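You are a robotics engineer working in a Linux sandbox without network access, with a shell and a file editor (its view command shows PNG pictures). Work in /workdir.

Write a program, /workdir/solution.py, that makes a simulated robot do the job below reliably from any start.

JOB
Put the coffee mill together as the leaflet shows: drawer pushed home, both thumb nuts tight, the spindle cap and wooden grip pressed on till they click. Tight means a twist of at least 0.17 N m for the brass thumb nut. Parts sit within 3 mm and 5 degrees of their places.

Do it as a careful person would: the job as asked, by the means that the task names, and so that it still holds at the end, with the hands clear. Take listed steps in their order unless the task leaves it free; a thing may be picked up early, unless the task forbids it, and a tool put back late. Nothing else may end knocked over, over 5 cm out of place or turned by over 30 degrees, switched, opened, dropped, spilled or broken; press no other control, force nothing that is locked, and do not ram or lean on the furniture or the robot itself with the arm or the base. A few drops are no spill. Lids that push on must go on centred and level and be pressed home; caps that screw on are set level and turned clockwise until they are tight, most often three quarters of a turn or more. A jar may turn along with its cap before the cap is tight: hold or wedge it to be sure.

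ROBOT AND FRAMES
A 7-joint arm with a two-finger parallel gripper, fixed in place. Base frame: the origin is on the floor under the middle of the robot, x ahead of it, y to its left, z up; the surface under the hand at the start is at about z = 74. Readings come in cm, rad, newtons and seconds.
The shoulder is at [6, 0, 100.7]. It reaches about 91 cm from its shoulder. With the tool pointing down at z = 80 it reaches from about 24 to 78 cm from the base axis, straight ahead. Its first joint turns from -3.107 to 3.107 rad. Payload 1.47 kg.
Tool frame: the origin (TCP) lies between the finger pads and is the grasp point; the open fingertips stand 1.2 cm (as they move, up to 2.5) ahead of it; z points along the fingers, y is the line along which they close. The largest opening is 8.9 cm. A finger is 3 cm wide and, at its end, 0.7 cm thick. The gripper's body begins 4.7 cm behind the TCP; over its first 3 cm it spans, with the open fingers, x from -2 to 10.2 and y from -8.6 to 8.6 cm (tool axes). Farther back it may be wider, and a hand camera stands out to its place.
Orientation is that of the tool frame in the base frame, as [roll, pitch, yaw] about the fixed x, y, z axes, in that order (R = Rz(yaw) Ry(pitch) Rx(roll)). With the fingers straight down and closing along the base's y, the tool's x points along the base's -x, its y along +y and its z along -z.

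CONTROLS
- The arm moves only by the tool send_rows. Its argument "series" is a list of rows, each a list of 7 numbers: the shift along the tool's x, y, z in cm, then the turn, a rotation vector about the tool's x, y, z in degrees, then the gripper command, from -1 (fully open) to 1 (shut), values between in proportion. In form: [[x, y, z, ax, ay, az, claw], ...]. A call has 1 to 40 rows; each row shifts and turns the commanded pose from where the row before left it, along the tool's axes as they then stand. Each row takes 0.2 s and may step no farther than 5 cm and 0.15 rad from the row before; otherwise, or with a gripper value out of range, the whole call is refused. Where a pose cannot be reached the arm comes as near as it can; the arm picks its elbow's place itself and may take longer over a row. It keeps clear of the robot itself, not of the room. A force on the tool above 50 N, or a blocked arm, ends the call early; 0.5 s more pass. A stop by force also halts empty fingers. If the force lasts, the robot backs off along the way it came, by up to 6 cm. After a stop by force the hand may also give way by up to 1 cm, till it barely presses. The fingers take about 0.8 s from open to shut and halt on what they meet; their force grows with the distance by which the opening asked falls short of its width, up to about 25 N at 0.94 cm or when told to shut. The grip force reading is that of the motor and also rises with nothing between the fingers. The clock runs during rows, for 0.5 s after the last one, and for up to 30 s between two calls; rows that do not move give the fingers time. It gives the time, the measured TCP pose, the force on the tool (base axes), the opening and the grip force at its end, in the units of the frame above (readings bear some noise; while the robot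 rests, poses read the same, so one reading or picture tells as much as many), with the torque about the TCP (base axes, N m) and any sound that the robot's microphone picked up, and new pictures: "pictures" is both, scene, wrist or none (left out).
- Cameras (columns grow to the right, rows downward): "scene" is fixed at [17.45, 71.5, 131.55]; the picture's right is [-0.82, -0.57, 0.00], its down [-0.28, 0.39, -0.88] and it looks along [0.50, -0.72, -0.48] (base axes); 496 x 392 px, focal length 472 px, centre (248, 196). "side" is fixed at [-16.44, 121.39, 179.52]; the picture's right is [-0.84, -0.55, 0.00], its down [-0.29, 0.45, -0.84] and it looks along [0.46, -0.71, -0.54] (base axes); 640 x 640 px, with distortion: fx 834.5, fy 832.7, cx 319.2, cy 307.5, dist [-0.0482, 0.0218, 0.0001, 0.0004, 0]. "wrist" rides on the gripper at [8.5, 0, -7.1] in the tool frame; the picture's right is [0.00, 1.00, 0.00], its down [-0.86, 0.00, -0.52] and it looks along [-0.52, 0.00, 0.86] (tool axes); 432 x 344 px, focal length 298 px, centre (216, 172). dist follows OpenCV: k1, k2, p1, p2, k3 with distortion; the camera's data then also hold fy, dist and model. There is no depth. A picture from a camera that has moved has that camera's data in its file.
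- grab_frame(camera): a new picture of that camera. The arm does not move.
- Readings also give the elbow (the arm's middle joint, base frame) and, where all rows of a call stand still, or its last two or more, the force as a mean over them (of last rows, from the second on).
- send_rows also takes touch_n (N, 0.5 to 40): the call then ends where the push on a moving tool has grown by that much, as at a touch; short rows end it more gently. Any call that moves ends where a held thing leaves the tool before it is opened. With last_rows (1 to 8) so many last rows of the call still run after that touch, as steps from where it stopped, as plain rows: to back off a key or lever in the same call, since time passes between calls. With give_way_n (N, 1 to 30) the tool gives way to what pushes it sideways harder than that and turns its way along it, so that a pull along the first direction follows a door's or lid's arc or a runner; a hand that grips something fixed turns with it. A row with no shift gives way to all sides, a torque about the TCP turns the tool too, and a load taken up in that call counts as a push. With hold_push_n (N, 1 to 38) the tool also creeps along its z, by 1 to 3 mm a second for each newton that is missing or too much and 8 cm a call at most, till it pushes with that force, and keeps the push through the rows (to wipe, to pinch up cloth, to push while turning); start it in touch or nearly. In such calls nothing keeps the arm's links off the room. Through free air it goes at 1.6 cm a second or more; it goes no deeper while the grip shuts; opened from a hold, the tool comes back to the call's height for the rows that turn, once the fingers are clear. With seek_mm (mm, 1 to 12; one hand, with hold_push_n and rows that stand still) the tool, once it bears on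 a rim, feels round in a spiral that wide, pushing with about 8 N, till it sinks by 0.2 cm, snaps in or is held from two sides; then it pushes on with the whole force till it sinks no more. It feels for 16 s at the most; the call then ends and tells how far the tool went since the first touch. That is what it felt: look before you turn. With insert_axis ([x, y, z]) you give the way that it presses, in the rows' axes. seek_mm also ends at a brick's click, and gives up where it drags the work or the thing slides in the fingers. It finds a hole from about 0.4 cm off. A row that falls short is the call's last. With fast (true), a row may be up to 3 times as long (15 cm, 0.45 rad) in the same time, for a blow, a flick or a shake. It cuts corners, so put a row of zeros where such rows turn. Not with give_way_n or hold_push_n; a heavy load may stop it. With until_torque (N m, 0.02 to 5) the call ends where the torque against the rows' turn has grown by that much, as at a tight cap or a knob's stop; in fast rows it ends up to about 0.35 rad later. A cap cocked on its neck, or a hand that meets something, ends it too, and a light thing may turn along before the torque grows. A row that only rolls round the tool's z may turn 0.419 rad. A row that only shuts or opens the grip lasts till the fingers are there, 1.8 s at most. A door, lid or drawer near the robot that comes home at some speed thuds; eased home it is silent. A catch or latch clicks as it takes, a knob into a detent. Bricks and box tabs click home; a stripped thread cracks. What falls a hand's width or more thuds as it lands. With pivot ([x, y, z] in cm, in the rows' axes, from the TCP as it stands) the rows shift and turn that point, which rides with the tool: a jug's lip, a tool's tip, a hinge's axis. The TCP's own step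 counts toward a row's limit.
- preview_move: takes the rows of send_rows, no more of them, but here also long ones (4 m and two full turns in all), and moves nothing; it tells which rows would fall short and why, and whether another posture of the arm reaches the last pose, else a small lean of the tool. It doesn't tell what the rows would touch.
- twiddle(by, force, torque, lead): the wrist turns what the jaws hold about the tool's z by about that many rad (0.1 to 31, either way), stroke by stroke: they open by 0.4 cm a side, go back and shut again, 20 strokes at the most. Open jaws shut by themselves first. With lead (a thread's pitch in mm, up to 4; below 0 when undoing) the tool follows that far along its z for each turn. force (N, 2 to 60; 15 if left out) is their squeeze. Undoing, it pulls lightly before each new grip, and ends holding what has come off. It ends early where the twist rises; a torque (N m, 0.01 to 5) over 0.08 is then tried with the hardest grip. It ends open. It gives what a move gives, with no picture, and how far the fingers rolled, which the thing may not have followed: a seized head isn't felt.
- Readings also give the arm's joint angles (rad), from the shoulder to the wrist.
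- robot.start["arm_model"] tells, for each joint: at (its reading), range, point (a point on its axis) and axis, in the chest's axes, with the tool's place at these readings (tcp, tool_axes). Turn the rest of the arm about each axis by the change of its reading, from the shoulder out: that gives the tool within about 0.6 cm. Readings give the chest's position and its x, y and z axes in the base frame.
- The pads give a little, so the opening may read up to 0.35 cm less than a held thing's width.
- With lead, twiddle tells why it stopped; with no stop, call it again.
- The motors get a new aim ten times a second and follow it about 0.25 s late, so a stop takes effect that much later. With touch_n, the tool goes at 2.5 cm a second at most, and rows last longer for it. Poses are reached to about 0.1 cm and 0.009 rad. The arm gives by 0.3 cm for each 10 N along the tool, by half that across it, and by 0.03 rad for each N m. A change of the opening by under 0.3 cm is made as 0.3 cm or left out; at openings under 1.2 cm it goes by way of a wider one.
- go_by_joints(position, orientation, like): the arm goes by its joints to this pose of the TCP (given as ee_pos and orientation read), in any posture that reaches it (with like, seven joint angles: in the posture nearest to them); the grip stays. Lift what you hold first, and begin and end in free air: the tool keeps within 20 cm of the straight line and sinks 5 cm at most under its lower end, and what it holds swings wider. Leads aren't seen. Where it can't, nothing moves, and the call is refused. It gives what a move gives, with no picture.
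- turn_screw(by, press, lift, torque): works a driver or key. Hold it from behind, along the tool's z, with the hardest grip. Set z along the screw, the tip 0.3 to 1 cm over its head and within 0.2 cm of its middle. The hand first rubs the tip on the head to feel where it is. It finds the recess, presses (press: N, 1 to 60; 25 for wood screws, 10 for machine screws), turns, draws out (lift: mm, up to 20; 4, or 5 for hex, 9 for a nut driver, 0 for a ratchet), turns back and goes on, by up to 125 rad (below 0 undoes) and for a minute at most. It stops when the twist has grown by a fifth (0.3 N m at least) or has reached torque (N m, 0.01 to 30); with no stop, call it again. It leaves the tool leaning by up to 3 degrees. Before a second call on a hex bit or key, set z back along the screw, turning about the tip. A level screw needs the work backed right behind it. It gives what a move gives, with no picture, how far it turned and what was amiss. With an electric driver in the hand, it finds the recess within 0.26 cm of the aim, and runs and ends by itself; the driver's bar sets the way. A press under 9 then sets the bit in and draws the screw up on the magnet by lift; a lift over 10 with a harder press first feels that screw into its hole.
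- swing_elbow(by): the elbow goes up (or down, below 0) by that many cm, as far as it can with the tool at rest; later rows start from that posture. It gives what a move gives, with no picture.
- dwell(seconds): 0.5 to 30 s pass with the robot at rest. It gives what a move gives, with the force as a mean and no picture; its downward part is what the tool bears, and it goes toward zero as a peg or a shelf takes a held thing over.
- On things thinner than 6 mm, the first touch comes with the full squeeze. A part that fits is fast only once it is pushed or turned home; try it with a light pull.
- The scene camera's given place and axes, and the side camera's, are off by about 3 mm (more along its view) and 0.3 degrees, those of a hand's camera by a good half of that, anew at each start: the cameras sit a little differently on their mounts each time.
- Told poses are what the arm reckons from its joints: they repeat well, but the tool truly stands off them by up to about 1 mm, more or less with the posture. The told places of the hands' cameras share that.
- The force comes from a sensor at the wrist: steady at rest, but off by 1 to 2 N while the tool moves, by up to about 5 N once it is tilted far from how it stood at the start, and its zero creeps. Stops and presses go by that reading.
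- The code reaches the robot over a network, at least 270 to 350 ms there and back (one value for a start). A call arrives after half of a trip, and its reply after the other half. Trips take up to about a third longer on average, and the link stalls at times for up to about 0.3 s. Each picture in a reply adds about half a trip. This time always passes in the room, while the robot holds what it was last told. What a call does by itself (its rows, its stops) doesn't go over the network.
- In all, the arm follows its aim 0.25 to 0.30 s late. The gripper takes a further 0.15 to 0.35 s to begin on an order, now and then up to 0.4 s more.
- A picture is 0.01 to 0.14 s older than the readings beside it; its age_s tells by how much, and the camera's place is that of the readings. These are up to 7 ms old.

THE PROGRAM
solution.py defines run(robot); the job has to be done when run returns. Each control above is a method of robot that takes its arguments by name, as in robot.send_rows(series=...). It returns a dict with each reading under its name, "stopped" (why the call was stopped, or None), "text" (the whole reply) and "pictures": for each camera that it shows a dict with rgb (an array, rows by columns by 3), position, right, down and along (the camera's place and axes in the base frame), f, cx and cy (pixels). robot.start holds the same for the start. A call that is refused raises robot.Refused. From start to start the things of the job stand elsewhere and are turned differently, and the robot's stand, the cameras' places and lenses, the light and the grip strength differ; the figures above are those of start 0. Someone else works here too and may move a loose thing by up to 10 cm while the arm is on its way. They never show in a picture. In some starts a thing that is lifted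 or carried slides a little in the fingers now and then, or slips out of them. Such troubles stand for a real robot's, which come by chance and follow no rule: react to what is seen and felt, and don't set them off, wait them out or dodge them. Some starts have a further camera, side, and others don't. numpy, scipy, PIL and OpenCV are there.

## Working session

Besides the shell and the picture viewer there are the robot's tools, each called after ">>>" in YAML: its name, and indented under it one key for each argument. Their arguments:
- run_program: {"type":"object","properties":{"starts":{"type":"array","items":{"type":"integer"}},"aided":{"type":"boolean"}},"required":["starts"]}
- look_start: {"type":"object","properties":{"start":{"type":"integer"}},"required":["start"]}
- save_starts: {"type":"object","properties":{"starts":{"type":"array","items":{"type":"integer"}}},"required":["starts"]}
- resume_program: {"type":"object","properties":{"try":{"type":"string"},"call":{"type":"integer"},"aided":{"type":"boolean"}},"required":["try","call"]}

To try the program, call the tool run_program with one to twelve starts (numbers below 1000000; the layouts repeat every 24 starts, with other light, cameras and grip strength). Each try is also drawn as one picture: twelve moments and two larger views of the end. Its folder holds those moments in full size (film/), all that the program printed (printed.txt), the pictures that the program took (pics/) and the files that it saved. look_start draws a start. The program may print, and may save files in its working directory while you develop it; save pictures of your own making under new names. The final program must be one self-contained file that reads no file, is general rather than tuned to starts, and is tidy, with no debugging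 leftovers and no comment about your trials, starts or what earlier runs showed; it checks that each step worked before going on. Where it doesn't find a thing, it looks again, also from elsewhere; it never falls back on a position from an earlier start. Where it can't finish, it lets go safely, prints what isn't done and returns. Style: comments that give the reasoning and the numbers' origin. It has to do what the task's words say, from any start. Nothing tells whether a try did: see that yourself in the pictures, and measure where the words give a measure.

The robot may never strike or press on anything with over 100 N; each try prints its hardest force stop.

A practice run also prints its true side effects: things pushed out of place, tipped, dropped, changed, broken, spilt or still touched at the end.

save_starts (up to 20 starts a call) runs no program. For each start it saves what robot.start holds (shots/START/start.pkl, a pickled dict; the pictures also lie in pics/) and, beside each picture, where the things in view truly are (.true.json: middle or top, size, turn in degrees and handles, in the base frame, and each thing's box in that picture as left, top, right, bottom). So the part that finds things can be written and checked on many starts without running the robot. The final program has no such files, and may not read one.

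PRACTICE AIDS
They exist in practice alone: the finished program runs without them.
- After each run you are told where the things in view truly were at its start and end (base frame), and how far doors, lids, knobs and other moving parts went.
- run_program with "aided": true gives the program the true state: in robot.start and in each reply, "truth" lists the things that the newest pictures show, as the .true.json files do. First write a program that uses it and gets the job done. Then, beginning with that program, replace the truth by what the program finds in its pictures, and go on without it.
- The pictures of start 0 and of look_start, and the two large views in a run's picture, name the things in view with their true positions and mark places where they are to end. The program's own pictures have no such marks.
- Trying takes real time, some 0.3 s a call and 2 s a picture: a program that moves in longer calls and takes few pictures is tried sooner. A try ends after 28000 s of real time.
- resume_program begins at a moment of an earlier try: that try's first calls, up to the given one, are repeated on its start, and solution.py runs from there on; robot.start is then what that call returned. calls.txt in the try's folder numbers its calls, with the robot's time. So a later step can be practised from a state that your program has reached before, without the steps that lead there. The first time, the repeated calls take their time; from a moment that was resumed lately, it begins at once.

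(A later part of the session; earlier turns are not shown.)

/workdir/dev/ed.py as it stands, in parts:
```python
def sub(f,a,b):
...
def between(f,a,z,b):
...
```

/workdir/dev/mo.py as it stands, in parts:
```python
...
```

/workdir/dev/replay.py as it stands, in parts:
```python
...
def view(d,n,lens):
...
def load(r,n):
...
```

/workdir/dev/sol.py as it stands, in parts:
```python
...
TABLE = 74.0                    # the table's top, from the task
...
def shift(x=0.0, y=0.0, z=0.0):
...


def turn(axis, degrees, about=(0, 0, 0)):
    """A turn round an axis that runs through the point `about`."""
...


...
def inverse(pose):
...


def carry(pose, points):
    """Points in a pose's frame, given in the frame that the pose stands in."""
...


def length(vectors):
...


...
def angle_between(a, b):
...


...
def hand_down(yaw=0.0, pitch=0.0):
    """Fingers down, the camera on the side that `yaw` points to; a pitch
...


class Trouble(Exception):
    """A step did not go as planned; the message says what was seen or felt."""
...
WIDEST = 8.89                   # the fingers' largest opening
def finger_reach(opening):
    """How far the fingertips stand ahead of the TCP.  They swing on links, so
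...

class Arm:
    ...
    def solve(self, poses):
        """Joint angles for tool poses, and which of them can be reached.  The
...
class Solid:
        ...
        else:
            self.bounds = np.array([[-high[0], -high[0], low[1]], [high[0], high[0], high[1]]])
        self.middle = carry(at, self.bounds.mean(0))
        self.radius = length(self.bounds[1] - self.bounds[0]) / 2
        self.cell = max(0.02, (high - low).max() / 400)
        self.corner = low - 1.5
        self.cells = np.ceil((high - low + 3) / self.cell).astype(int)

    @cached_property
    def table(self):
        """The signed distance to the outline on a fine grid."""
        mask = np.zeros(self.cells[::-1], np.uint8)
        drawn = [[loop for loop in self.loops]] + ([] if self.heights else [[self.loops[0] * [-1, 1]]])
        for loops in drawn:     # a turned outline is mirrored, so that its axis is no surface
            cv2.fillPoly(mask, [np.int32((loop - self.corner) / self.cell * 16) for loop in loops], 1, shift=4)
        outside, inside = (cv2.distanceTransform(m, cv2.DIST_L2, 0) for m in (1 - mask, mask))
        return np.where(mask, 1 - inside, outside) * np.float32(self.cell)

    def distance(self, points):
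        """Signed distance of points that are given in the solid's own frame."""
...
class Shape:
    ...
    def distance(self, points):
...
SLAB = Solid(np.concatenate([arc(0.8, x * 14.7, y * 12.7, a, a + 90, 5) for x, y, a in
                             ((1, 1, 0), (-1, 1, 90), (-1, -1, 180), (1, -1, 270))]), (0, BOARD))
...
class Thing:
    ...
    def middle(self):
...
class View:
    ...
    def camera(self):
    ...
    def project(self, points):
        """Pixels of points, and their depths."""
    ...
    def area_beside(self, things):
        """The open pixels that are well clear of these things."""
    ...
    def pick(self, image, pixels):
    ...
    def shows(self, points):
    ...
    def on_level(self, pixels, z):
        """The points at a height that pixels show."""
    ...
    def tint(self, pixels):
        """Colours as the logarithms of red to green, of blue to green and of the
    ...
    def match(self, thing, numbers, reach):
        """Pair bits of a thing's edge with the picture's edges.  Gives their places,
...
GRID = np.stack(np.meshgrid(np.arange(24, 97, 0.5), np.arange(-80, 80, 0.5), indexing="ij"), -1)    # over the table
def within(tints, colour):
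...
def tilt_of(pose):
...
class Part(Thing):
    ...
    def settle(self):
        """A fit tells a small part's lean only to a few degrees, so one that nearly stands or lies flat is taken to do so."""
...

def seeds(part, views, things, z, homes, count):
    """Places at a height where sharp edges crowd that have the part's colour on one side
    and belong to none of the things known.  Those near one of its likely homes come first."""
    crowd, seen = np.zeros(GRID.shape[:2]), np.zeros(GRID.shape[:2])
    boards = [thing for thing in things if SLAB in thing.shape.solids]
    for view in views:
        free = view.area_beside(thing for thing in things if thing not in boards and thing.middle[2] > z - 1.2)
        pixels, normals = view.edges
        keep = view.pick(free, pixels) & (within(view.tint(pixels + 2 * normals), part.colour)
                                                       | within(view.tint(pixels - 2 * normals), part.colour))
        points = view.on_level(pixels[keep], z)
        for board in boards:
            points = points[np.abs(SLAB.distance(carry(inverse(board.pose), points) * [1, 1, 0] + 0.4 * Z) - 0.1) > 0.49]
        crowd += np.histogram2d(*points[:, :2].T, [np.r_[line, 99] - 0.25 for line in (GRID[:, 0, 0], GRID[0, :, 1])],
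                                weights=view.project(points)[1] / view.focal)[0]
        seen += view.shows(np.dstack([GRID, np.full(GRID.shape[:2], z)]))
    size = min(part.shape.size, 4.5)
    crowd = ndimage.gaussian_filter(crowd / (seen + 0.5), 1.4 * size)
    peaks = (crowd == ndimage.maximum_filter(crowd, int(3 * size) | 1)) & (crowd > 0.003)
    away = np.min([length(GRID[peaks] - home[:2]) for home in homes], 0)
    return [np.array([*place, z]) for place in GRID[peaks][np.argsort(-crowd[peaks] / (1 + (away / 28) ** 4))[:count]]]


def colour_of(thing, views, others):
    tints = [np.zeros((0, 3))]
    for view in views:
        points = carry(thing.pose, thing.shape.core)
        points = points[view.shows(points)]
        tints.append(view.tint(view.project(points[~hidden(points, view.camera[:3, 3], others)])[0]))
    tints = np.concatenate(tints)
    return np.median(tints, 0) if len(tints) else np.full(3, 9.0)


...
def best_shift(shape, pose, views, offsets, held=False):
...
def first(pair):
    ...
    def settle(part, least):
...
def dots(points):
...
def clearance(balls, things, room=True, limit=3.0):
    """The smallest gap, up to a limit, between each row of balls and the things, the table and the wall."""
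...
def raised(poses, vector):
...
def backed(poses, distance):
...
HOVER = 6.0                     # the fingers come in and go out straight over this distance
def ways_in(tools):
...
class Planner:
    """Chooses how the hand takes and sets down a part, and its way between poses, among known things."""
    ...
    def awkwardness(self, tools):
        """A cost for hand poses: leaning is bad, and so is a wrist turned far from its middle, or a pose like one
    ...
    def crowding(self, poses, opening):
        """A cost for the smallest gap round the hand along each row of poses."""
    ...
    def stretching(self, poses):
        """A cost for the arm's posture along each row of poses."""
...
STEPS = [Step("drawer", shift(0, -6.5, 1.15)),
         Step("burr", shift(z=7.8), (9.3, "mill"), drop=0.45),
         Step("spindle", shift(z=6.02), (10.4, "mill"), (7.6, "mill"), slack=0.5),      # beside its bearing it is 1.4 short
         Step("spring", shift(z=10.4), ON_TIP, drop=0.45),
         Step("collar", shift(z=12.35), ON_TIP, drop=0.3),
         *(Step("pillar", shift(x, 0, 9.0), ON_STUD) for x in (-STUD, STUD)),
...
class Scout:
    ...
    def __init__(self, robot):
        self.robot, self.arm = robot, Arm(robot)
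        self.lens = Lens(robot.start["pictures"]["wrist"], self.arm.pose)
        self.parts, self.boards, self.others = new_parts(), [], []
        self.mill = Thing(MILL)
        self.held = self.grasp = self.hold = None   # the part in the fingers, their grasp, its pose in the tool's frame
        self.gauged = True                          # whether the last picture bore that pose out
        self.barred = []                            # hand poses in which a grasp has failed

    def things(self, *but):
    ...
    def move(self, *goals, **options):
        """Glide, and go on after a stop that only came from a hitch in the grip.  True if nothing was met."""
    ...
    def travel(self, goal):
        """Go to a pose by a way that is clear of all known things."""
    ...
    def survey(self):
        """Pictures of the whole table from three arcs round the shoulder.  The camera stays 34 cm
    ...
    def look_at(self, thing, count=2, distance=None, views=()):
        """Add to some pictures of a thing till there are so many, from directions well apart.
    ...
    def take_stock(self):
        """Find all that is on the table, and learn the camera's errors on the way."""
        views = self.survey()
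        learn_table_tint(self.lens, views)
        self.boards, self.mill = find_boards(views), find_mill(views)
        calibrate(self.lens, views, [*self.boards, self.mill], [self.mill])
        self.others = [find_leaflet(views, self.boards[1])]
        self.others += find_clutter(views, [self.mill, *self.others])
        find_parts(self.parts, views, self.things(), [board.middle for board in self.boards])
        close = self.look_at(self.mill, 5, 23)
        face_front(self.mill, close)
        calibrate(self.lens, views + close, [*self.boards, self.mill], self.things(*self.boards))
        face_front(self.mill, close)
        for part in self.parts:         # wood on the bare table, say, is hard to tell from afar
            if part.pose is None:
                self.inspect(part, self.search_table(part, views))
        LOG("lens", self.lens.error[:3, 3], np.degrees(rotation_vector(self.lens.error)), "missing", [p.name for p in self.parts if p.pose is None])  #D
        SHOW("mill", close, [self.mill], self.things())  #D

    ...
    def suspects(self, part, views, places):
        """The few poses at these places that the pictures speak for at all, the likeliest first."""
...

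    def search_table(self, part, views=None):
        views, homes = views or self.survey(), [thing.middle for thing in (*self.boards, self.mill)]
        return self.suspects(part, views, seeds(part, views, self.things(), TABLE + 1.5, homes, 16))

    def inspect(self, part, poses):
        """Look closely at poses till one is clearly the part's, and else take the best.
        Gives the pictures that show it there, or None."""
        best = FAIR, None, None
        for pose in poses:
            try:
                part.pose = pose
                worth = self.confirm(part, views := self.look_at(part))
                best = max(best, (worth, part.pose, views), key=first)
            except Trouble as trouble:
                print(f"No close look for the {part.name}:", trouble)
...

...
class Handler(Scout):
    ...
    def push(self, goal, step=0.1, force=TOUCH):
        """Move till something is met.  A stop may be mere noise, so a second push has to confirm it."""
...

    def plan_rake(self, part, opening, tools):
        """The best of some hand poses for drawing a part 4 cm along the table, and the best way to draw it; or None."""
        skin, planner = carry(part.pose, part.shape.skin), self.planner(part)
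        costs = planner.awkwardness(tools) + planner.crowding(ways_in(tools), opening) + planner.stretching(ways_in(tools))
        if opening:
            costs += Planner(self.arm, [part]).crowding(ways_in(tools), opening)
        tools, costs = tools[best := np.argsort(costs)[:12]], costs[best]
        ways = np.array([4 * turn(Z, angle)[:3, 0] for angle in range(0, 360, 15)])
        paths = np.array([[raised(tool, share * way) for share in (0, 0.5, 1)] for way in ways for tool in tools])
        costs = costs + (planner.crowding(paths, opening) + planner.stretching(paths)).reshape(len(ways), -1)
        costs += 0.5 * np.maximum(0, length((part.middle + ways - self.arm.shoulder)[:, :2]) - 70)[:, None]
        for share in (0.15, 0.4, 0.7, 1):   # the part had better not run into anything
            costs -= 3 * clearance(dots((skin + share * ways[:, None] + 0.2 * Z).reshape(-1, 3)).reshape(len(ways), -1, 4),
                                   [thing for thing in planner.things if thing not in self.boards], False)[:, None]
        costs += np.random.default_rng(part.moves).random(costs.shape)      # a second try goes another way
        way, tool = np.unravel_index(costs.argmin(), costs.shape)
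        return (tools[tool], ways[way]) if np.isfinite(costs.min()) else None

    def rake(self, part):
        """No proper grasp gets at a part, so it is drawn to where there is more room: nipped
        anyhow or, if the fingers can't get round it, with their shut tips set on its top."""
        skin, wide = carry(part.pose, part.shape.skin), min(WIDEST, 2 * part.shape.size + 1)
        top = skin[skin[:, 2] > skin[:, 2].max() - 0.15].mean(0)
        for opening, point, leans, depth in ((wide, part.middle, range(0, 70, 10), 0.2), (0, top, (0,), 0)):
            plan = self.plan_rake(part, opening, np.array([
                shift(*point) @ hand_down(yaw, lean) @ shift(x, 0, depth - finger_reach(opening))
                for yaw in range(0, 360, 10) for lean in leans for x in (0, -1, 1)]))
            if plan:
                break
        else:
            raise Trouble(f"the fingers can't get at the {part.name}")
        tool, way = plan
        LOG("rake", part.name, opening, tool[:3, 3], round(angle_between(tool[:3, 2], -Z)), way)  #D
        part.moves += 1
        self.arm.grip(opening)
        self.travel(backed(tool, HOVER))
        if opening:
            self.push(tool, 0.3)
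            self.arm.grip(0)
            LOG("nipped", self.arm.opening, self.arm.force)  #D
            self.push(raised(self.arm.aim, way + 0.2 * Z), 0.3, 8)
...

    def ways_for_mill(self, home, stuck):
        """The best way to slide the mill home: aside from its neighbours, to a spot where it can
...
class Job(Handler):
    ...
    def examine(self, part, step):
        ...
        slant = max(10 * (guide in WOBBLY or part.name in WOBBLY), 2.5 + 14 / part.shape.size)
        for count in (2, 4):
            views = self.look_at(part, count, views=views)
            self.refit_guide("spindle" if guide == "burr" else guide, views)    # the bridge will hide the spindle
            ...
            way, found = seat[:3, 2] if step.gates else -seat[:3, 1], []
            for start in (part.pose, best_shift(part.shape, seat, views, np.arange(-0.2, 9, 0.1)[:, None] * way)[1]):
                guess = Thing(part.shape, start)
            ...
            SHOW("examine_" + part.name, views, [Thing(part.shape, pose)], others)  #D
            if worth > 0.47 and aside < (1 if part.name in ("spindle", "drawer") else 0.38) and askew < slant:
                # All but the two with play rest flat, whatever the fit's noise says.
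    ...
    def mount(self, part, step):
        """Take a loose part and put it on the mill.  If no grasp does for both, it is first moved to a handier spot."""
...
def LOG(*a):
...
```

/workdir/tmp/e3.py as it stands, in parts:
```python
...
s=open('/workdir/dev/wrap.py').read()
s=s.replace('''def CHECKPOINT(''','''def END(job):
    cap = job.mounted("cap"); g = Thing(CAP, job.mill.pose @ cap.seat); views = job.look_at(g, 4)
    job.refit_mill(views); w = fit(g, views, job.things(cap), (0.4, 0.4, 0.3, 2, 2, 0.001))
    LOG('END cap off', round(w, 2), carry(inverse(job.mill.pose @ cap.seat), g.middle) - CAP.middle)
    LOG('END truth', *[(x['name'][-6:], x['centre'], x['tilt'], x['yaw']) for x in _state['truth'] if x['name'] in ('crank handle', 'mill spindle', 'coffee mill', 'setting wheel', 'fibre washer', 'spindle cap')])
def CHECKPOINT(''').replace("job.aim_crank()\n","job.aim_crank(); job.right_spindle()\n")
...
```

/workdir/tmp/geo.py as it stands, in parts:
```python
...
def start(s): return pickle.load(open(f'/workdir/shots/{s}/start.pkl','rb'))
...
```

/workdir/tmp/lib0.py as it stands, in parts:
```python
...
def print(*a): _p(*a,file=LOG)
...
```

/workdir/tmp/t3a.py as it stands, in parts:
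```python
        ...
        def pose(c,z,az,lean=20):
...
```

```bash
cd /workdir; export OMP_NUM_THREADS=1 OPENBLAS_NUM_THREADS=1; cat dev/t_find.py; cat dev/ed.py; cat dev/build.sh; cat dev/wrap.py | head -120; ls runs | wc -l; du -sh runs; df -h /workdir | tail -1
```

```text
import sys,time; sys.path.insert(0,'/workdir/dev')
from data import *
P=pickle.load(open('/workdir/dev/poses.pkl','rb'))
def survey(l,verbose=True):
    d=dataset(l); lens,V=views_of(d); S=V[:18]; t=time.time()
    learn_table_tint(lens,S); B=find_boards(S); m=find_mill(S); calibrate(lens,S,[*B,m],[m]); face_front(m,nearest_views(S,m.middle,7)); lf=find_leaflet(S,B[1])
    C=find_clutter(S,[m,lf]); known=[*B,m,lf,*C]; out=[]; parts=new_parts()
    find_parts(parts,S,known,[b.middle for b in B])
    for p in parts:
        if p.pose is None: out.append(f'!!{p.name} missing'); continue
        tr=[length(carry(q,p.shape.middle)-p.middle) for n,q,_ in P[l][1] if NAMES[n] is p.shape]
        e=min(tr) if tr else 0
        if e>.4 or (tilt_of(p.pose)>20 and p.name!='grip'): out.append(f"{p.name} e{e:.1f} {np.round(p.middle,1).tolist()} t{tilt_of(p.pose):.0f}")
    if verbose: print(l,f'{time.time()-t:.0f}s',' | '.join(out),flush=True)
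    return lens,V,known,parts
if __name__=='__main__':
    for l in map(int,sys.argv[1:]):
        lens,V,known,parts=survey(l)
        pickle.dump((lens.error,lens.table_tint,[t.pose for t in known[:4]],[p.pose for p in parts]),open(f'/workdir/tmp/world{l}.pkl','wb'))
def sub(f,a,b):
    f='/workdir/src/'+[n for n in __import__('os').listdir('/workdir/src') if n.startswith(f+'_')][0]
    s=open(f).read(); assert s.count(a)==1,(f,a[:80],s.count(a)); open(f,'w').write(s.replace(a,b))
def between(f,a,z,b):
    "replace from the start of a up to (not including) z"
    f='/workdir/src/'+[n for n in __import__('os').listdir('/workdir/src') if n.startswith(f+'_')][0]
    s=open(f).read(); assert s.count(a)==1,(f,a[:80],s.count(a)); i=s.index(a); k=s.index(z,i+1) if z else len(s); open(f,'w').write(s[:i]+b+s[k:])
#!/bin/bash
# build.sh [dev|final] -> solution.py ; always also dev/sol.py (with the dev wrapper)
cd /workdir; cat src/[a-z]_*.py dev/wrap.py > dev/sol.py
if [ "$1" = dev ]; then cp dev/sol.py solution.py; elif [ "$1" = final ]; then cat src/[a-z]_*.py | grep -v '#D$' > solution.py; fi
python -m py_compile dev/sol.py solution.py; python -m pyflakes dev/sol.py 2>/dev/null


# ======== dev wrapper
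import pickle, time, traceback, os, sys
np.set_printoptions(precision=2, suppress=True, linewidth=200, legacy="1.25")
_log = None; _state = dict(t=0, n=0, pic=0, truth=[], job=None)
_NAMES = {'mill': 'coffee mill', 'burr': 'ring burr', 'spindle': 'mill spindle', 'spring': 'coil spring', 'collar': 'spring collar', 'hopper': 'bean hopper', 'pillar': 'brass pillar', 'lid': 'hopper lid', 'bridge': 'iron bridge', 'bush': 'bearing bush', 'wheel': 'setting wheel', 'washer': 'fibre washer', 'crank': 'crank handle', 'drawer': 'mill drawer', 'nut': 'brass thumb nut', 'cap': 'spindle cap', 'grip': 'wooden grip'}
def LOG(*a):
    if _log: print(f"{_state['t']:6.1f} #{_state['n']}", *a, file=_log)
def _draw(view, things, others, held):
    k = 2; im = cv2.resize((255 * (view.rgb[..., ::-1] / 255.) ** .7).astype(np.uint8), None, fx=k, fy=k, interpolation=cv2.INTER_CUBIC)
    for i, t in enumerate(things):
        if t.pose is None: continue
        n = view.outline(t, [x for x in others if x is not t], held and i == 0)
        pts, _, miss, _ = view.match(t, n, 2)
        for p, m in zip(view.project(pts)[0], miss): cv2.circle(im, tuple(np.int32(((p + .5) * k - .5) * 8)), 7, (0, 255, 0) if abs(m) < 1 else (0, 0, 255), -1, 16, 3)
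    return im
def SHOW(name, views, things, others, held=False):
    if not _log: return
    os.makedirs('show', exist_ok=True)
    cv2.imwrite(f"show/{_state['n']:04d}_{name}.jpg", np.hstack([_draw(v, things, others, held) for v in views[:3]]), [cv2.IMWRITE_JPEG_QUALITY, 85])
    _save(f"show/{_state['n']:04d}_{name}.pkl", views=[v.number for v in views], things=[t.pose for t in things])
    for t in things:
        true = [x for x in _state['truth'] if x['name'] == _NAMES.get(getattr(t, 'name', name.split('_')[-1] if t.shape is not MILL else 'mill'))]
        if true and t.pose is not None and t.shape is not MILL:
            x = min(true, key=lambda x: length(x['centre'] - t.middle))
            LOG('      true', x['name'], x['centre'], 'tilt', x['tilt'], 'yaw', x['yaw'], 'mine-true', t.middle - x['centre'], 'tilt', round(tilt_of(t.pose), 1))
def _save(path, **more):
    j = _state['job']
    pickle.dump(dict(n=_state['n'], error=j.lens.error, mount=j.lens.mount, tint=j.lens.table_tint, boards=[b.pose for b in j.boards], mill=j.mill.pose, others=[(None if o.shape is LEAFLET else o.shape.solids[0].loops[0], o.pose) for o in j.others],
        parts=[(p.pose, p.seat, p.last) for p in j.parts], held=j.held and j.parts.index(j.held), hold=j.hold, grasp=j.grasp and vars(j.grasp), claw=j.arm.claw, aim=j.arm.aim, model=_state['model'], **more), open(path, 'wb'))
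def _load(j, d):
    j.lens.error, j.lens.mount, j.lens.table_tint = d['error'], d['mount'], d['tint']
    j.boards = [Thing(s, p) for s, p in zip((LEFT_BOARD, RIGHT_BOARD), d['boards'])]; j.mill.pose = d['mill']
    j.others = [Thing(LEAFLET if o is None else Shape(Solid(o, (0, 4))), p) for o, p in d['others']]
    for p, v in zip(j.parts, d['parts']): p.pose, p.seat, p.last = v
    j.held = None if d['held'] is None else j.parts[d['held']]; j.hold = d['hold']; j.grasp = d['grasp'] and Grasp(**d['grasp']); j.arm.claw, j.arm.aim = d['claw'], d['aim']
def END(job):
    cap = job.mounted("cap"); g = Thing(CAP, job.mill.pose @ cap.seat); views = job.look_at(g, 4)
    job.refit_mill(views); w = fit(g, views, job.things(cap), (0.4, 0.4, 0.3, 2, 2, 0.001))
    LOG('END cap off', round(w, 2), carry(inverse(job.mill.pose @ cap.seat), g.middle) - CAP.middle)
    LOG('END truth', *[(x['name'][-6:], x['centre'], x['tilt'], x['yaw']) for x in _state['truth'] if x['name'] in ('crank handle', 'mill spindle', 'coffee mill', 'setting wheel', 'fibre washer', 'spindle cap')])
def CHECKPOINT(job, steps):
    LOG('=====', steps[0].name, 'cpu', round(time.process_time())); _save(f'step{len(STEPS) - len(steps):02d}.pkl', step=len(STEPS) - len(steps))
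class _Robot:
    def __init__(s, robot): s.r, s.start, s.Refused = robot, dict(robot.start), robot.Refused
    def __getattr__(s, name):
        def call(**k):
            _state['n'] += 1
            try: o = getattr(s.r, name)(**k)
            except s.Refused as e: _state['n'] -= 1; LOG('REFUSED', name, e); raise
            _state['t'] = o.get('t', _state['t'])
            if name == 'grab_frame': _state['truth'] = o.get('truth', [])
            odd = [l for l in o['text'].split('\n') if not l.startswith(('stopped', 't:', 'ee_', 'orient', 'contact', 'moment', 'opening', 'gripper_f', 'joint', 'elbow', 'chest', 'mean force', 'stops so far'))]
            if name != 'grab_frame' and (odd or o['stopped'] and 'as much as was asked' not in o['stopped']): LOG('   !', name, (o['stopped'] or '')[:90], odd, 'open', o['opening'])
            return o
        return call
_look = Scout.look
def _looking(self):
    v = _look(self); v.number = _state['n']; os.makedirs('views', exist_ok=True)
    pickle.dump(dict(png=cv2.imencode('.png', v.rgb)[1], told=v.told, f=v.focal, centre=v.centre, opening=v.opening, truth=_state['truth']), open(f'views/{v.number:04d}.pkl', 'wb')); return v
Scout.look = _looking
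_init = Scout.__init__
def _initing(self, robot): _state['job'] = self; _init(self, robot)
Scout.__init__ = _initing
_run = run
def run(robot):
    global _log
    _log = open('log.txt', 'w', buffering=1); robot = _Robot(robot)
    try:
        if 'arm_model' not in robot.start:
            d = pickle.load(open(open('/workdir/dev/resume.txt').read().strip(), 'rb')); robot.start.update(d['model']); _state['n'] = d['n']; _state['model'] = d['model']
            robot.start['pictures'] = dict(wrist=dict(position=[0, 0, 0], right=X, down=Y, along=Z))
            job = Job(robot); _load(job, d); steps = STEPS[d['step']:]
            try:
                while steps: CHECKPOINT(job, steps); job.do(steps[0]); steps.pop(0)
                job.aim_crank(); job.right_spindle()
            except Trouble as t: print('Stopped', t)
            job.withdraw()
        else:
            _state['model'] = {k: robot.start[k] for k in ('arm_model', 'chest position', 'chest axes')}
            _run(robot)
    except Exception:
        LOG(traceback.format_exc()); print('CRASH', traceback.format_exc()[-600:])
    LOG('END cpu', round(time.process_time()))
111
7.8G	runs
/dev/vda        252G  9.4G   72G  12% /
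```

```bash
cd /workdir; export OMP_NUM_THREADS=1 OPENBLAS_NUM_THREADS=1; cat > tmp/t7.py <<'E'
import sys,time,re,os; sys.path.insert(0,'/workdir/dev')
from replay import *
j,V,T=load('039_start213',903); g=j.part('grip')[0]; g.pose=None
nums=sorted(int(os.path.basename(f)[:4]) for f in glob.glob(j.dir+'/views/*.pkl'))
new=[view(j.dir,n,j.lens) for n in nums if 903<n<=949][-21:]; old=[view(j.dir,n,j.lens) for n in nums[:21]]
print([v.number for v in new])
ims=[]
for a in new[:6]:
    b=min(old,key=lambda b:length(b.camera[:3,3]-a.camera[:3,3]))
    px=np.stack(np.meshgrid(np.arange(432.),np.arange(344.)),-1).reshape(-1,2)
    m=np.float32(b.project(a.on_level(px,TABLE))[0]).reshape(344,432,2)
    A,B=(np.log(cv2.GaussianBlur(np.float32(x),(0,0),1.5)+8) for x in (a.rgb,cv2.remap(b.rgb,m,None,cv2.INTER_LINEAR,borderMode=cv2.BORDER_REPLICATE)))
    d=A-B; d-=np.median(d.reshape(-1,3),0); print(np.percentile(length(d),[50,80,90,95,99]))
    ims.append(np.hstack([a.rgb[...,::-1],cv2.cvtColor(np.uint8(np.clip(length(d)*800,0,255)),cv2.COLOR_GRAY2BGR)]))
cv2.imwrite('tmp/a.png',np.vstack([np.hstack(ims[:2]),np.hstack(ims[2:4]),np.hstack(ims[4:6])]))
E
python tmp/t7.py
```

```text
[907, 909, 911, 913, 915, 917, 919, 921, 923, 925, 927, 930, 933, 935, 937, 939, 941, 943, 945, 947, 949]
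[0.01 0.03 0.08 0.16 0.49]
[0.04 0.27 1.03 1.69 3.39]
[0.04 0.69 1.34 2.41 3.92]
[0.04 0.25 0.73 2.59 3.83]
[0.02 0.08 0.11 0.25 2.03]
[0.02 0.05 0.12 0.29 2.38]
peak MB 138
```

View /workdir/tmp/a.png

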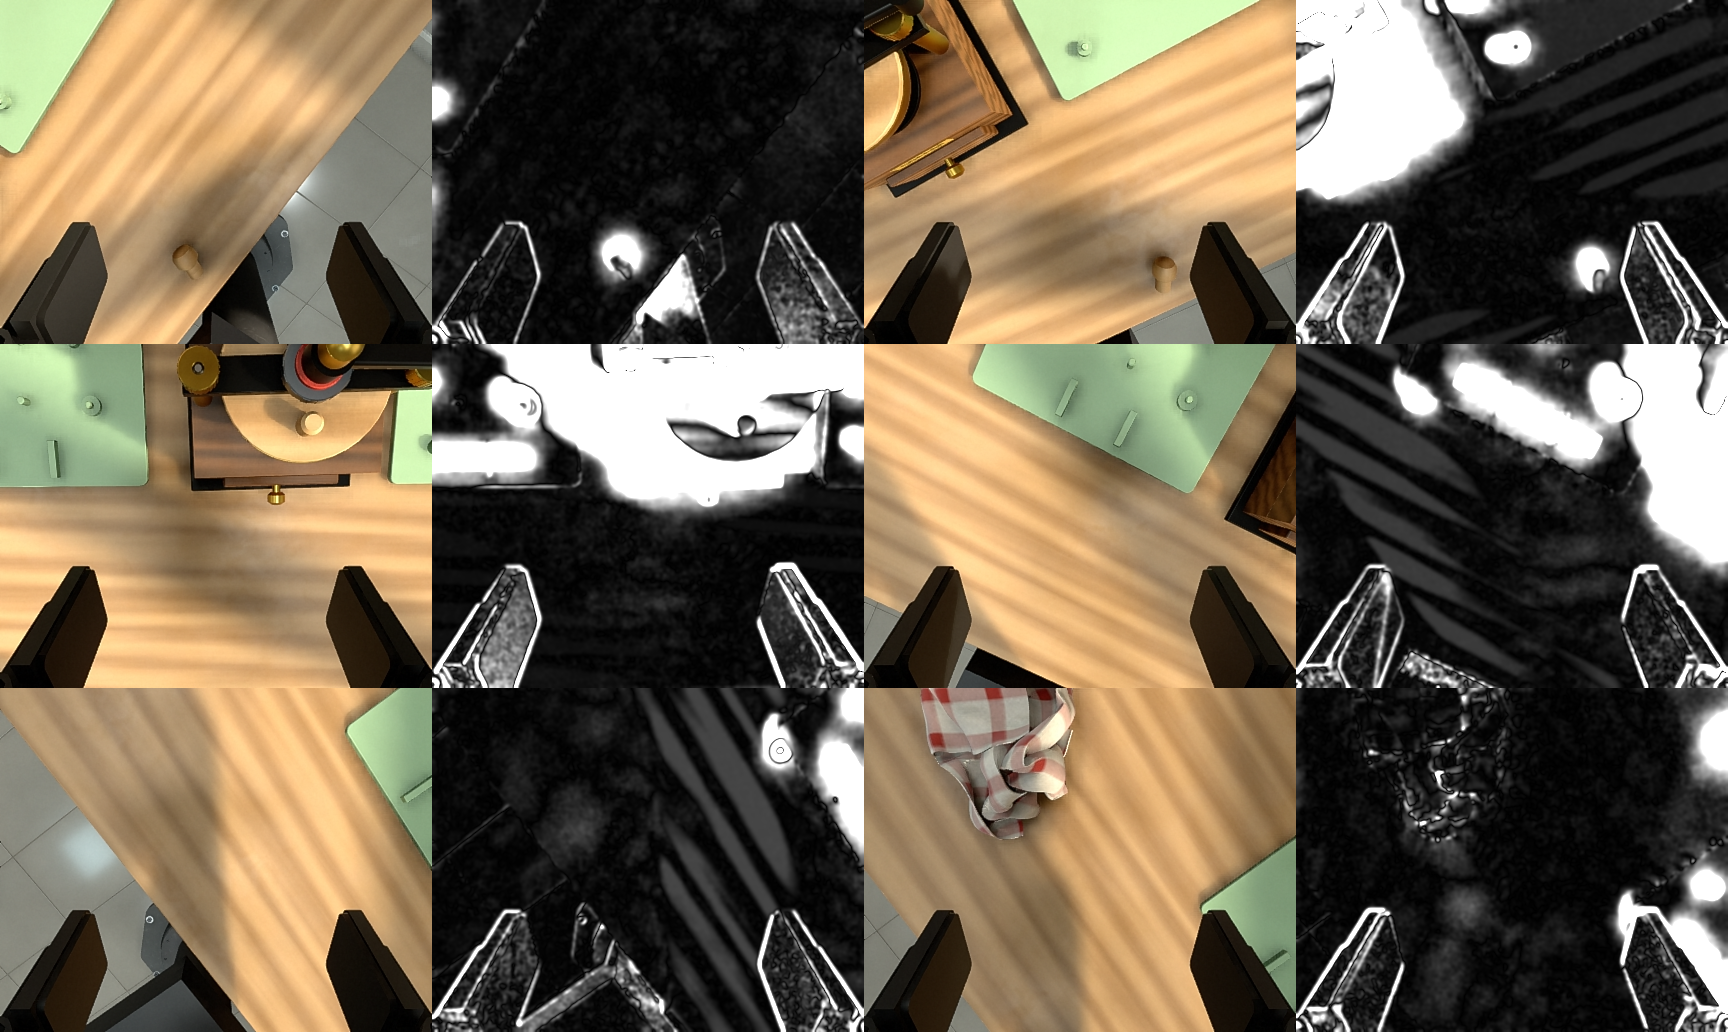

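```bash
cd /workdir; export OMP_NUM_THREADS=1 OPENBLAS_NUM_THREADS=1; cat > tmp/e1.py <<'E'
import sys; sys.path.insert(0,'/workdir/dev')
from ed import *
sub('d','''    @cached_property
    def edges(self):
        """Sharp edges to a fraction''','''    def change(self, earlier):
        """How much each pixel differs from a picture taken earlier from the same place.
        Noise and shifting light stay under 0.1; a thing that wasn't there gives 1."""
        pixels = np.dstack(np.meshgrid(*map(np.arange, self.size))).reshape(-1, 2)
        there = np.float32(earlier.project(self.on_level(pixels, TABLE))[0]).reshape(*self.size[::-1], 2)
        warped = cv2.remap(earlier.rgb, there, None, cv2.INTER_LINEAR, borderMode=cv2.BORDER_REPLICATE)
        now, then = (np.log(cv2.GaussianBlur(np.float32(rgb), (0, 0), 1.5) + 8) for rgb in (self.rgb, warped))
        return np.minimum(length(now - then - np.median(now - then, (0, 1))) / 0.25, 1) ** 2

    @cached_property
    def edges(self):
        """Sharp edges to a fraction''')
between('e','def seeds(part','def colour_of','''def seeds(part, views, things, z, homes, count, earlier=()):
    """Places at a height where sharp edges crowd that have the part's colour on one side, belong to none of
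    the things known, and are new since any earlier pictures.  Those near one of its likely homes come first."""
    crowd, seen = np.zeros(GRID.shape[:2]), np.zeros(GRID.shape[:2])
    boards = [thing for thing in things if SLAB in thing.shape.solids]
    for view in views:
        free = view.area_beside(thing for thing in things if thing not in boards and thing.middle[2] > z - 1.2)
        pixels, normals = view.edges
        sides = [within(view.tint(pixels + side * normals), part.colour) for side in (2, -2)]
        pixels = pixels[view.pick(free, pixels) & (sides[0] | sides[1])]
        points = view.on_level(pixels, z)
        worth = view.project(points)[1] / view.focal
        for board in boards:
            worth *= np.abs(SLAB.distance(carry(inverse(board.pose), points) * [1, 1, 0] + 0.4 * Z) - 0.1) > 0.49
        if earlier:
            twin = min(earlier, key=lambda other: length(other.camera[:3, 3] - view.camera[:3, 3]))
            worth *= view.pick(view.change(twin), pixels)
        crowd += np.histogram2d(*points[:, :2].T, [np.r_[line, 99] - 0.25 for line in (GRID[:, 0, 0], GRID[0, :, 1])],
                                weights=worth)[0]
        seen += view.shows(np.dstack([GRID, np.full(GRID.shape[:2], z)]))
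    size = min(part.shape.size, 4.5)
    crowd = ndimage.gaussian_filter(crowd / (seen + 0.5), 1.4 * size)
    peaks = (crowd == ndimage.maximum_filter(crowd, int(3 * size) | 1)) & (crowd > 0.003)
    away = np.min([length(GRID[peaks] - home[:2]) for home in homes], 0)
    return [np.array([*place, z]) for place in GRID[peaks][np.argsort(-crowd[peaks] / (1 + (away / 28) ** 4))[:count]]]


''')
between('h','    def search_table(self','    def inspect(','''    def search_table(self, part, views=None):
        """A wooden part gets lost in the table's grain, but that is the same as in the first survey."""
        homes, places = [thing.middle for thing in (*self.boards, self.mill)], []
        if views is None:
            views = self.survey()
            places = seeds(part, views, self.things(), TABLE + 1.5, homes, 12, self.first_survey)
        places += [place for place in seeds(part, views, self.things(), TABLE + 1.5, homes, 16 - len(places) // 2)
                   if all(length(place - other) > 1.5 for other in places)]
        return self.suspects(part, views, places)

''')
sub('h','''        views = self.survey()
        learn_table_tint''','''        views = self.first_survey = self.survey()
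        learn_table_tint''')
sub('h','''        self.barred = []     ''','''        self.first_survey = []
        self.barred = []     ''')
sub('j','''            for start in (part.pose, best_shift(part.shape, seat, views, np.arange(-0.2, 9, 0.1)[:, None] * way)[1]):''','''            for start in (part.pose, seat, best_shift(part.shape, seat, views, np.arange(-0.2, 9, 0.1)[:, None] * way)[1]):''')
E
python tmp/e1.py; bash dev/build.sh; cat > tmp/t7.py <<'E'
import sys,time,re,os; sys.path.insert(0,'/workdir/dev')
from replay import *
j,V,T=load('039_start213',903); g=j.part('grip')[0]; g.pose=None
nums=sorted(int(os.path.basename(f)[:4]) for f in glob.glob(j.dir+'/views/*.pkl'))
new=[view(j.dir,n,j.lens) for n in nums if 903<n<=949][-21:]; old=[view(j.dir,n,j.lens) for n in nums[:21]]
homes=[t.middle for t in (*j.boards,j.mill)]
print([s[:2] for s in seeds(g,new,j.things(),TABLE+1.5,homes,30,old)])
j.first_survey=old; j.survey=lambda:new; t=time.time()
P=j.search_table(g); print(time.time()-t, [(carry(p,g.shape.middle),tilt_of(p)) for p in P])
g.pose=P[0]; g.settle()
class Stop(Exception): pass
def trav(goal): print('travel',goal[:3,3]); j.arm.joints=j.arm.solve(goal)[0][0]
j.travel=trav; j.look=lambda:new[0]
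j.look_at(g)
def take(part,grasp,start,*a): print('take',(start@grasp.tool)[:3,3],angle_between((start@grasp.tool)[:3,2],-Z)); raise Stop
j.take=take; j.sight_crank=lambda:0; j.find=lambda p:new[:2]
try: j.mount(g,STEPS[-1])
except Stop: pass
E
python tmp/t7.py
```

```text
[array([68. , -4.5]), array([70.5,  1. ]), array([77.5,  2.5]), array([78.5, 36. ]), array([75.5, -9.5]), array([46. , 32.5]), array([ 70.5, -49.5]), array([ 69. , -12.5]), array([ 26., -21.]), array([ 60., -18.]), array([87. , 39.5]), array([87.5, 33.5]), array([ 52.5, -17. ]), array([ 75., -48.]), array([52.,  6.]), array([81. , 41.5]), array([82.5, 13.5]), array([61.5,  6. ]), array([ 63. , -47.5]), array([79., 23.]), array([69., 42.]), array([ 46., -11.]), array([96.5, 29. ]), array([ 55., -46.]), array([96.5, 40.5]), array([96.5, 13.5]), array([96.5,  5. ]), array([45. , 56.5]), array([45.5, -0.5]), array([96.5, -5. ])]
   0.0 #0 search grip [ 58.58 -32.43  90.13]
   0.0 #0 suspects grip [(0.74, array([ 25., -21.,  75.])), (0.26, array([ 52., -18.,  75.])), (0.26, array([ 60., -17.,  76.])), (0.25, array([96., 12., 76.]))]
7.427746534347534 [(array([ 25.06, -20.74,  75.29]), 73.98609139444618)]
travel [ 26.16 -21.61  82.2 ]
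travel [ 26.11 -19.81  82.2 ]
   0.0 #0 plan grip 11.0 (1.4, 44, 27)
take [ 26.38 -21.6   77.55] 44.32341475333665
peak MB 187
```

```bash
cd /workdir; export OMP_NUM_THREADS=1 OPENBLAS_NUM_THREADS=1; ls runs/039_start203/show | head -60 | tr '\n' ' '; grep -n "examine\|pushed\|TROUBLE" runs/039_start203/log.txt | head -12; grep -h "examine" runs/039_*/log.txt runs/037_*/log.txt | sed 's/.*examine //' | python -c "
import sys,re,collections,numpy as np
d=collections.defaultdict(list)
for l in sys.stdin:
    m=re.match(r'(\w+) \[(.*)\] short (\S+) aside (\S+) askew (\S+)',l)
    if m: d[m[1]].append((max(map(float,m[2].split(','))),float(m[3]),float(m[4]),float(m[5])))
for k,v in d.items():
    v=np.array(v); print(k,len(v),'worth',np.round(np.percentile(v[:,0],[0,5,20,50]),2),'aside',np.round(np.percentile(v[:,2],[50,90,100]),2),'askew',np.round(np.percentile(v[:,3],[50,90,100]),1))
"
```

```text
0057_mill.jpg 0057_mill.pkl 0064_drag.jpg 0064_drag.pkl 0066_drag.jpg 0066_drag.pkl 0068_drag.jpg 0068_drag.pkl 0070_drag.jpg 0070_drag.pkl 0072_drag.jpg 0072_drag.pkl 0074_drag.jpg 0074_drag.pkl 0104_drag.jpg 0104_drag.pkl 0106_drag.jpg 0106_drag.pkl 0108_drag.jpg 0108_drag.pkl 0126_drag.jpg 0126_drag.pkl 0128_drag.jpg 0128_drag.pkl 0130_drag.jpg 0130_drag.pkl 0145_confirm_drawer.jpg 0145_confirm_drawer.pkl 0148_take_drawer.jpg 0148_take_drawer.pkl 0153_gauge_drawer.jpg 0153_gauge_drawer.pkl 0158_gauge_drawer.jpg 0158_gauge_drawer.pkl 0171_examine_drawer.jpg 0171_examine_drawer.pkl 0184_examine_drawer.jpg 0184_examine_drawer.pkl 0189_examine_drawer.jpg 0189_examine_drawer.pkl 0217_confirm_drawer.jpg 0217_confirm_drawer.pkl 0222_confirm_drawer.jpg 0222_confirm_drawer.pkl 0228_confirm_drawer.jpg 0228_confirm_drawer.pkl 0276_confirm_drawer.jpg 0276_confirm_drawer.pkl 0306_confirm_drawer.jpg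 0306_confirm_drawer.pkl 0311_confirm_drawer.jpg 0311_confirm_drawer.pkl 0361_confirm_drawer.jpg 0361_confirm_drawer.pkl 0388_confirm_drawer.jpg 0388_confirm_drawer.pkl 0396_confirm_drawer.jpg 0396_confirm_drawer.pkl 0450_confirm_drawer.jpg 0450_confirm_drawer.pkl 139: 279.1 #171 examine drawer [0.64, 0.64] short 4.45 aside 0.14 askew 1.3
145: 297.7 #177 pushed [0.08 0.03 0.07] [-6.7 -1.5 -0.4]
151: 307.6 #184 examine drawer [0.06, 0.37] short 0.99 aside 0.06 askew 0.7
156: 318.4 #189 examine drawer [0.07, 0.36] short 0.95 aside 0.12 askew 1.5
158: 318.4 #189 TROUBLE the drawer is not to be seen in its place
213: 512.7 #276 TROUBLE the drawer is nowhere to be seen
269: 703.2 #361 TROUBLE the drawer is nowhere to be seen
329: 898.8 #454 TROUBLE the drawer is nowhere to be seen
384:1084.6 #540 TROUBLE the drawer is nowhere to be seen
443:1286.8 #633 TROUBLE the drawer is nowhere to be seen
499:1470.1 #717 TROUBLE the drawer is nowhere to be seen
562:1683.5 #816 TROUBLE the drawer is nowhere to be seen
drawer 49 worth [0.36 0.57 0.6  0.65] aside [0.12 0.23 0.27] askew [0.8 1.8 2.6]
burr 23 worth [0.7  0.75 0.79 0.81] aside [0.05 0.07 0.08] askew [0.5 0.8 1.2]
spindle 22 worth [0.48 0.56 0.58 0.63] aside [0.04 0.05 0.06] askew [0.2 0.4 0.5]
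spring 22 worth [0.56 0.57 0.59 0.62] aside [0.06 0.13 0.14] askew [3.4 5.  5.6]
collar 22 worth [0.7  0.73 0.75 0.78] aside [0.06 0.08 0.1 ] askew [2.  2.7 3.2]
pillar 44 worth [0.73 0.75 0.77 0.8 ] aside [0.08 0.1  0.15] askew [0.4 0.7 0.9]
hopper 22 worth [0.67 0.68 0.7  0.76] aside [0.09 0.14 0.19] askew [0.4 0.7 1.7]
bridge 22 worth [0.63 0.66 0.74 0.8 ] aside [0.08 0.15 0.15] askew [0.9 1.4 2.8]
bush 22 worth [0.59 0.65 0.68 0.71] aside [0.06 0.1  0.11] askew [1.8 3.3 4. ]
nut 88 worth [0.66 0.7  0.72 0.76] aside [0.03 0.05 0.09] askew [3.1 4.8 6.1]
lid 49 worth [0.41 0.44 0.68 0.73] aside [0.14 0.26 0.53] askew [0.8 2.5 6.7]
wheel 20 worth [0.67 0.67 0.69 0.74] aside [0.06 0.1  0.15] askew [1.4 2.6 4. ]
washer 20 worth [0.75 0.76 0.76 0.81] aside [0.06 0.1  0.12] askew [1.7 4.6 7.8]
crank 21 worth [0.46 0.53 0.57 0.62] aside [0.06 0.09 0.1 ] askew [3.4 4.1 4.6]
cap 40 worth [0.55 0.6  0.64 0.69] aside [0.09 0.15 0.2 ] askew [3.4 5.1 6.9]
grip 38 worth [0.51 0.51 0.55 0.59] aside [0.11 0.24 0.43] askew [3.  5.4 9.4]
```

```bash
cd /workdir; export OMP_NUM_THREADS=1 OPENBLAS_NUM_THREADS=1; cat > tmp/e2.py <<'E'
import sys; sys.path.insert(0,'/workdir/dev')
from ed import *
sub('h','homes, 12, self.first_survey)','homes, 20, self.first_survey)')
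sub('h','homes, 16 - len(places) // 2)','homes, 16)')
sub('j','''        for count in (2, 4):
            views = self.look_at(part, count''','''        for count, least in ((2, 0.47), (4, 0.38)):
            views = self.look_at(part, count''')
sub('j','if worth > 0.47 and aside','if worth > least and aside')
between('i','    def plan_rake(','    def ways_for_mill','''    def plan_rake(self, part, opening, tools):
        """The best of some hand poses for drawing a part 4 cm along the table: its cost, the pose and the way."""
        skin, planner = carry(part.pose, part.shape.skin), self.planner(part)
        tools = tools[np.isfinite(planner.awkwardness(tools))]
        costs = planner.awkwardness(tools) + planner.crowding(ways_in(tools), opening)
        costs += Planner(self.arm, [part]).crowding(ways_in(tools)[:, 0 if opening else 1:], opening)
        tools, costs = tools[best := np.argsort(costs)[:300]], costs[best]
        costs += planner.stretching(ways_in(tools))
        tools, costs = tools[best := np.argsort(costs)[:12]], costs[best]
        ways = np.array([4 * turn(Z, angle)[:3, 0] for angle in range(0, 360, 15)])
        paths = np.array([[raised(tool, share * way) for share in (0, 0.5, 1)] for way in ways for tool in tools])
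        costs = costs + (planner.crowding(paths, opening) + planner.stretching(paths)).reshape(len(ways), -1)
        costs += 0.5 * np.maximum(0, length((part.middle + ways - self.arm.shoulder)[:, :2]) - 70)[:, None]
        for share in (0.15, 0.4, 0.7, 1):   # the part had better not run into anything
            swept = dots((skin + share * ways[:, None] + 0.2 * Z).reshape(-1, 3)).reshape(len(ways), -1, 4)
            obstacles = [thing for thing in planner.things if thing not in self.boards or skin[:, 2].min() < TABLE + 0.4]
            costs -= 3 * clearance(swept, obstacles, False)[:, None]
        costs += np.random.default_rng(part.moves).random(costs.shape)      # a second try goes another way
        way, tool = np.unravel_index(costs.argmin(), costs.shape)
        return costs.min(), tools[tool], ways[way]

    def rake(self, part):
        """No proper grasp gets at a part, so it is drawn to where there is more room: nipped
        anyhow or, if the fingers can't get round it, with their shut tips set on its top."""
        skin, plans = carry(part.pose, part.shape.skin), []
        top = skin[skin[:, 2] > skin[:, 2].max() - 0.15].mean(0)
        waist = np.r_[top[:2], (top[2] + skin[:, 2].min()) / 2]
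        for opening, points in ((WIDEST, [waist, part.middle]), (5.5, [waist, part.middle]), (3.5, [waist, part.middle]), (0, [top])):
            cost, tool, way = self.plan_rake(part, opening, np.array([
                shift(*point) @ hand_down(yaw, lean) @ shift(x, 0, 0.2 * bool(opening) - finger_reach(opening))
                for point in points for yaw in range(0, 360, 10) for lean in range(0, 70, 10) for x in (0, -1, 1)]))
            plans.append((cost + 10 * (not opening), opening, tool, way))
        cost, opening, tool, way = min(plans, key=first)
        LOG("rake", part.name, [round(plan[0], 1) for plan in plans], opening, tool[:3, 3], round(angle_between(tool[:3, 2], -Z)), way)  #D
        if np.isinf(cost):
            raise Trouble(f"the fingers can't get at the {part.name}")
        part.moves += 1
        self.arm.grip(opening)
        self.travel(backed(tool, HOVER))
        if opening:
            self.push(tool, 0.3)
            self.arm.grip(0)
            LOG("nipped", self.arm.opening, self.arm.force)  #D
            self.push(raised(self.arm.aim, way + 0.2 * Z), 0.3, 8)
        elif not self.push(backed(tool, -0.5), 0.2):
            self.move(raised(self.arm.aim, way), step=0.2, hold_push_n=4)
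        self.arm.grip(opening)
        self.move(backed(self.arm.aim, HOVER))
        part.pose = raised(part.pose, way if opening else way / 2)

''')
E
python tmp/e2.py; bash dev/build.sh; cat > tmp/t8.py <<'E'
import sys,time; sys.path.insert(0,'/workdir/dev')
from replay import *
class Stop(Exception): pass
def grip(o): raise Stop
for run,n,name in (('039_start206',426,'spindle'),('037_start179',944,'grip')):
    j,V,T=load(run,n); g=j.part(name)[0]; j.arm.grip=grip; print(g.middle,g.pose[:3,2],carry(g.pose,g.shape.skin)[:,2].min())
    p0=g.pose
    for d in ((0,0,0),(0.3,0,0),(0,0,.15)):
        g.pose=shift(*d)@p0; t=time.time()
        try: j.rake(g)
        except Stop: pass
        except Trouble as e: print(e)
        print(round(time.time()-t,1))
E
python tmp/t8.py; python dev/mo.py 1 1 039_start206:426
```

```text
[ 73.21 -28.46  74.96] [-0.99 -0.1  -0.07] 74.16429761122329
   0.0 #0 rake spindle [-15.2, -16.3, -15.7, -8.6] 5.5 [ 78.16 -27.89  77.6 ] 20 [-2.    3.46  0.  ]
1.5
   0.0 #0 rake spindle [-12.8, -14.0, -13.4, -7.1] 5.5 [ 78.46 -27.89  77.6 ] 20 [-2.83  2.83  0.  ]
1.4
   0.0 #0 rake spindle [-16.9, -17.7, -17.4, -9.3] 5.5 [ 78.16 -27.89  77.75] 20 [-2.    3.46  0.  ]
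1.4
[ 75.14 -53.23  75.02] [-0.85 -0.46  0.28] 73.58620321501618
   0.0 #0 rake grip [inf, -18.0, -18.7, -13.2] 3.5 [ 73.31 -53.27  77.34] 50 [-3.46  2.    0.  ]
1.0
   0.0 #0 rake grip [inf, -17.3, -16.4, -12.6] 5.5 [ 73.47 -53.22  76.99] 60 [-3.46  2.    0.  ]
1.0
   0.0 #0 rake grip [inf, -20.1, -19.2, -13.5] 5.5 [ 73.49 -53.33  77.33] 50 [-3.46  2.    0.  ]
1.0
peak MB 123
```

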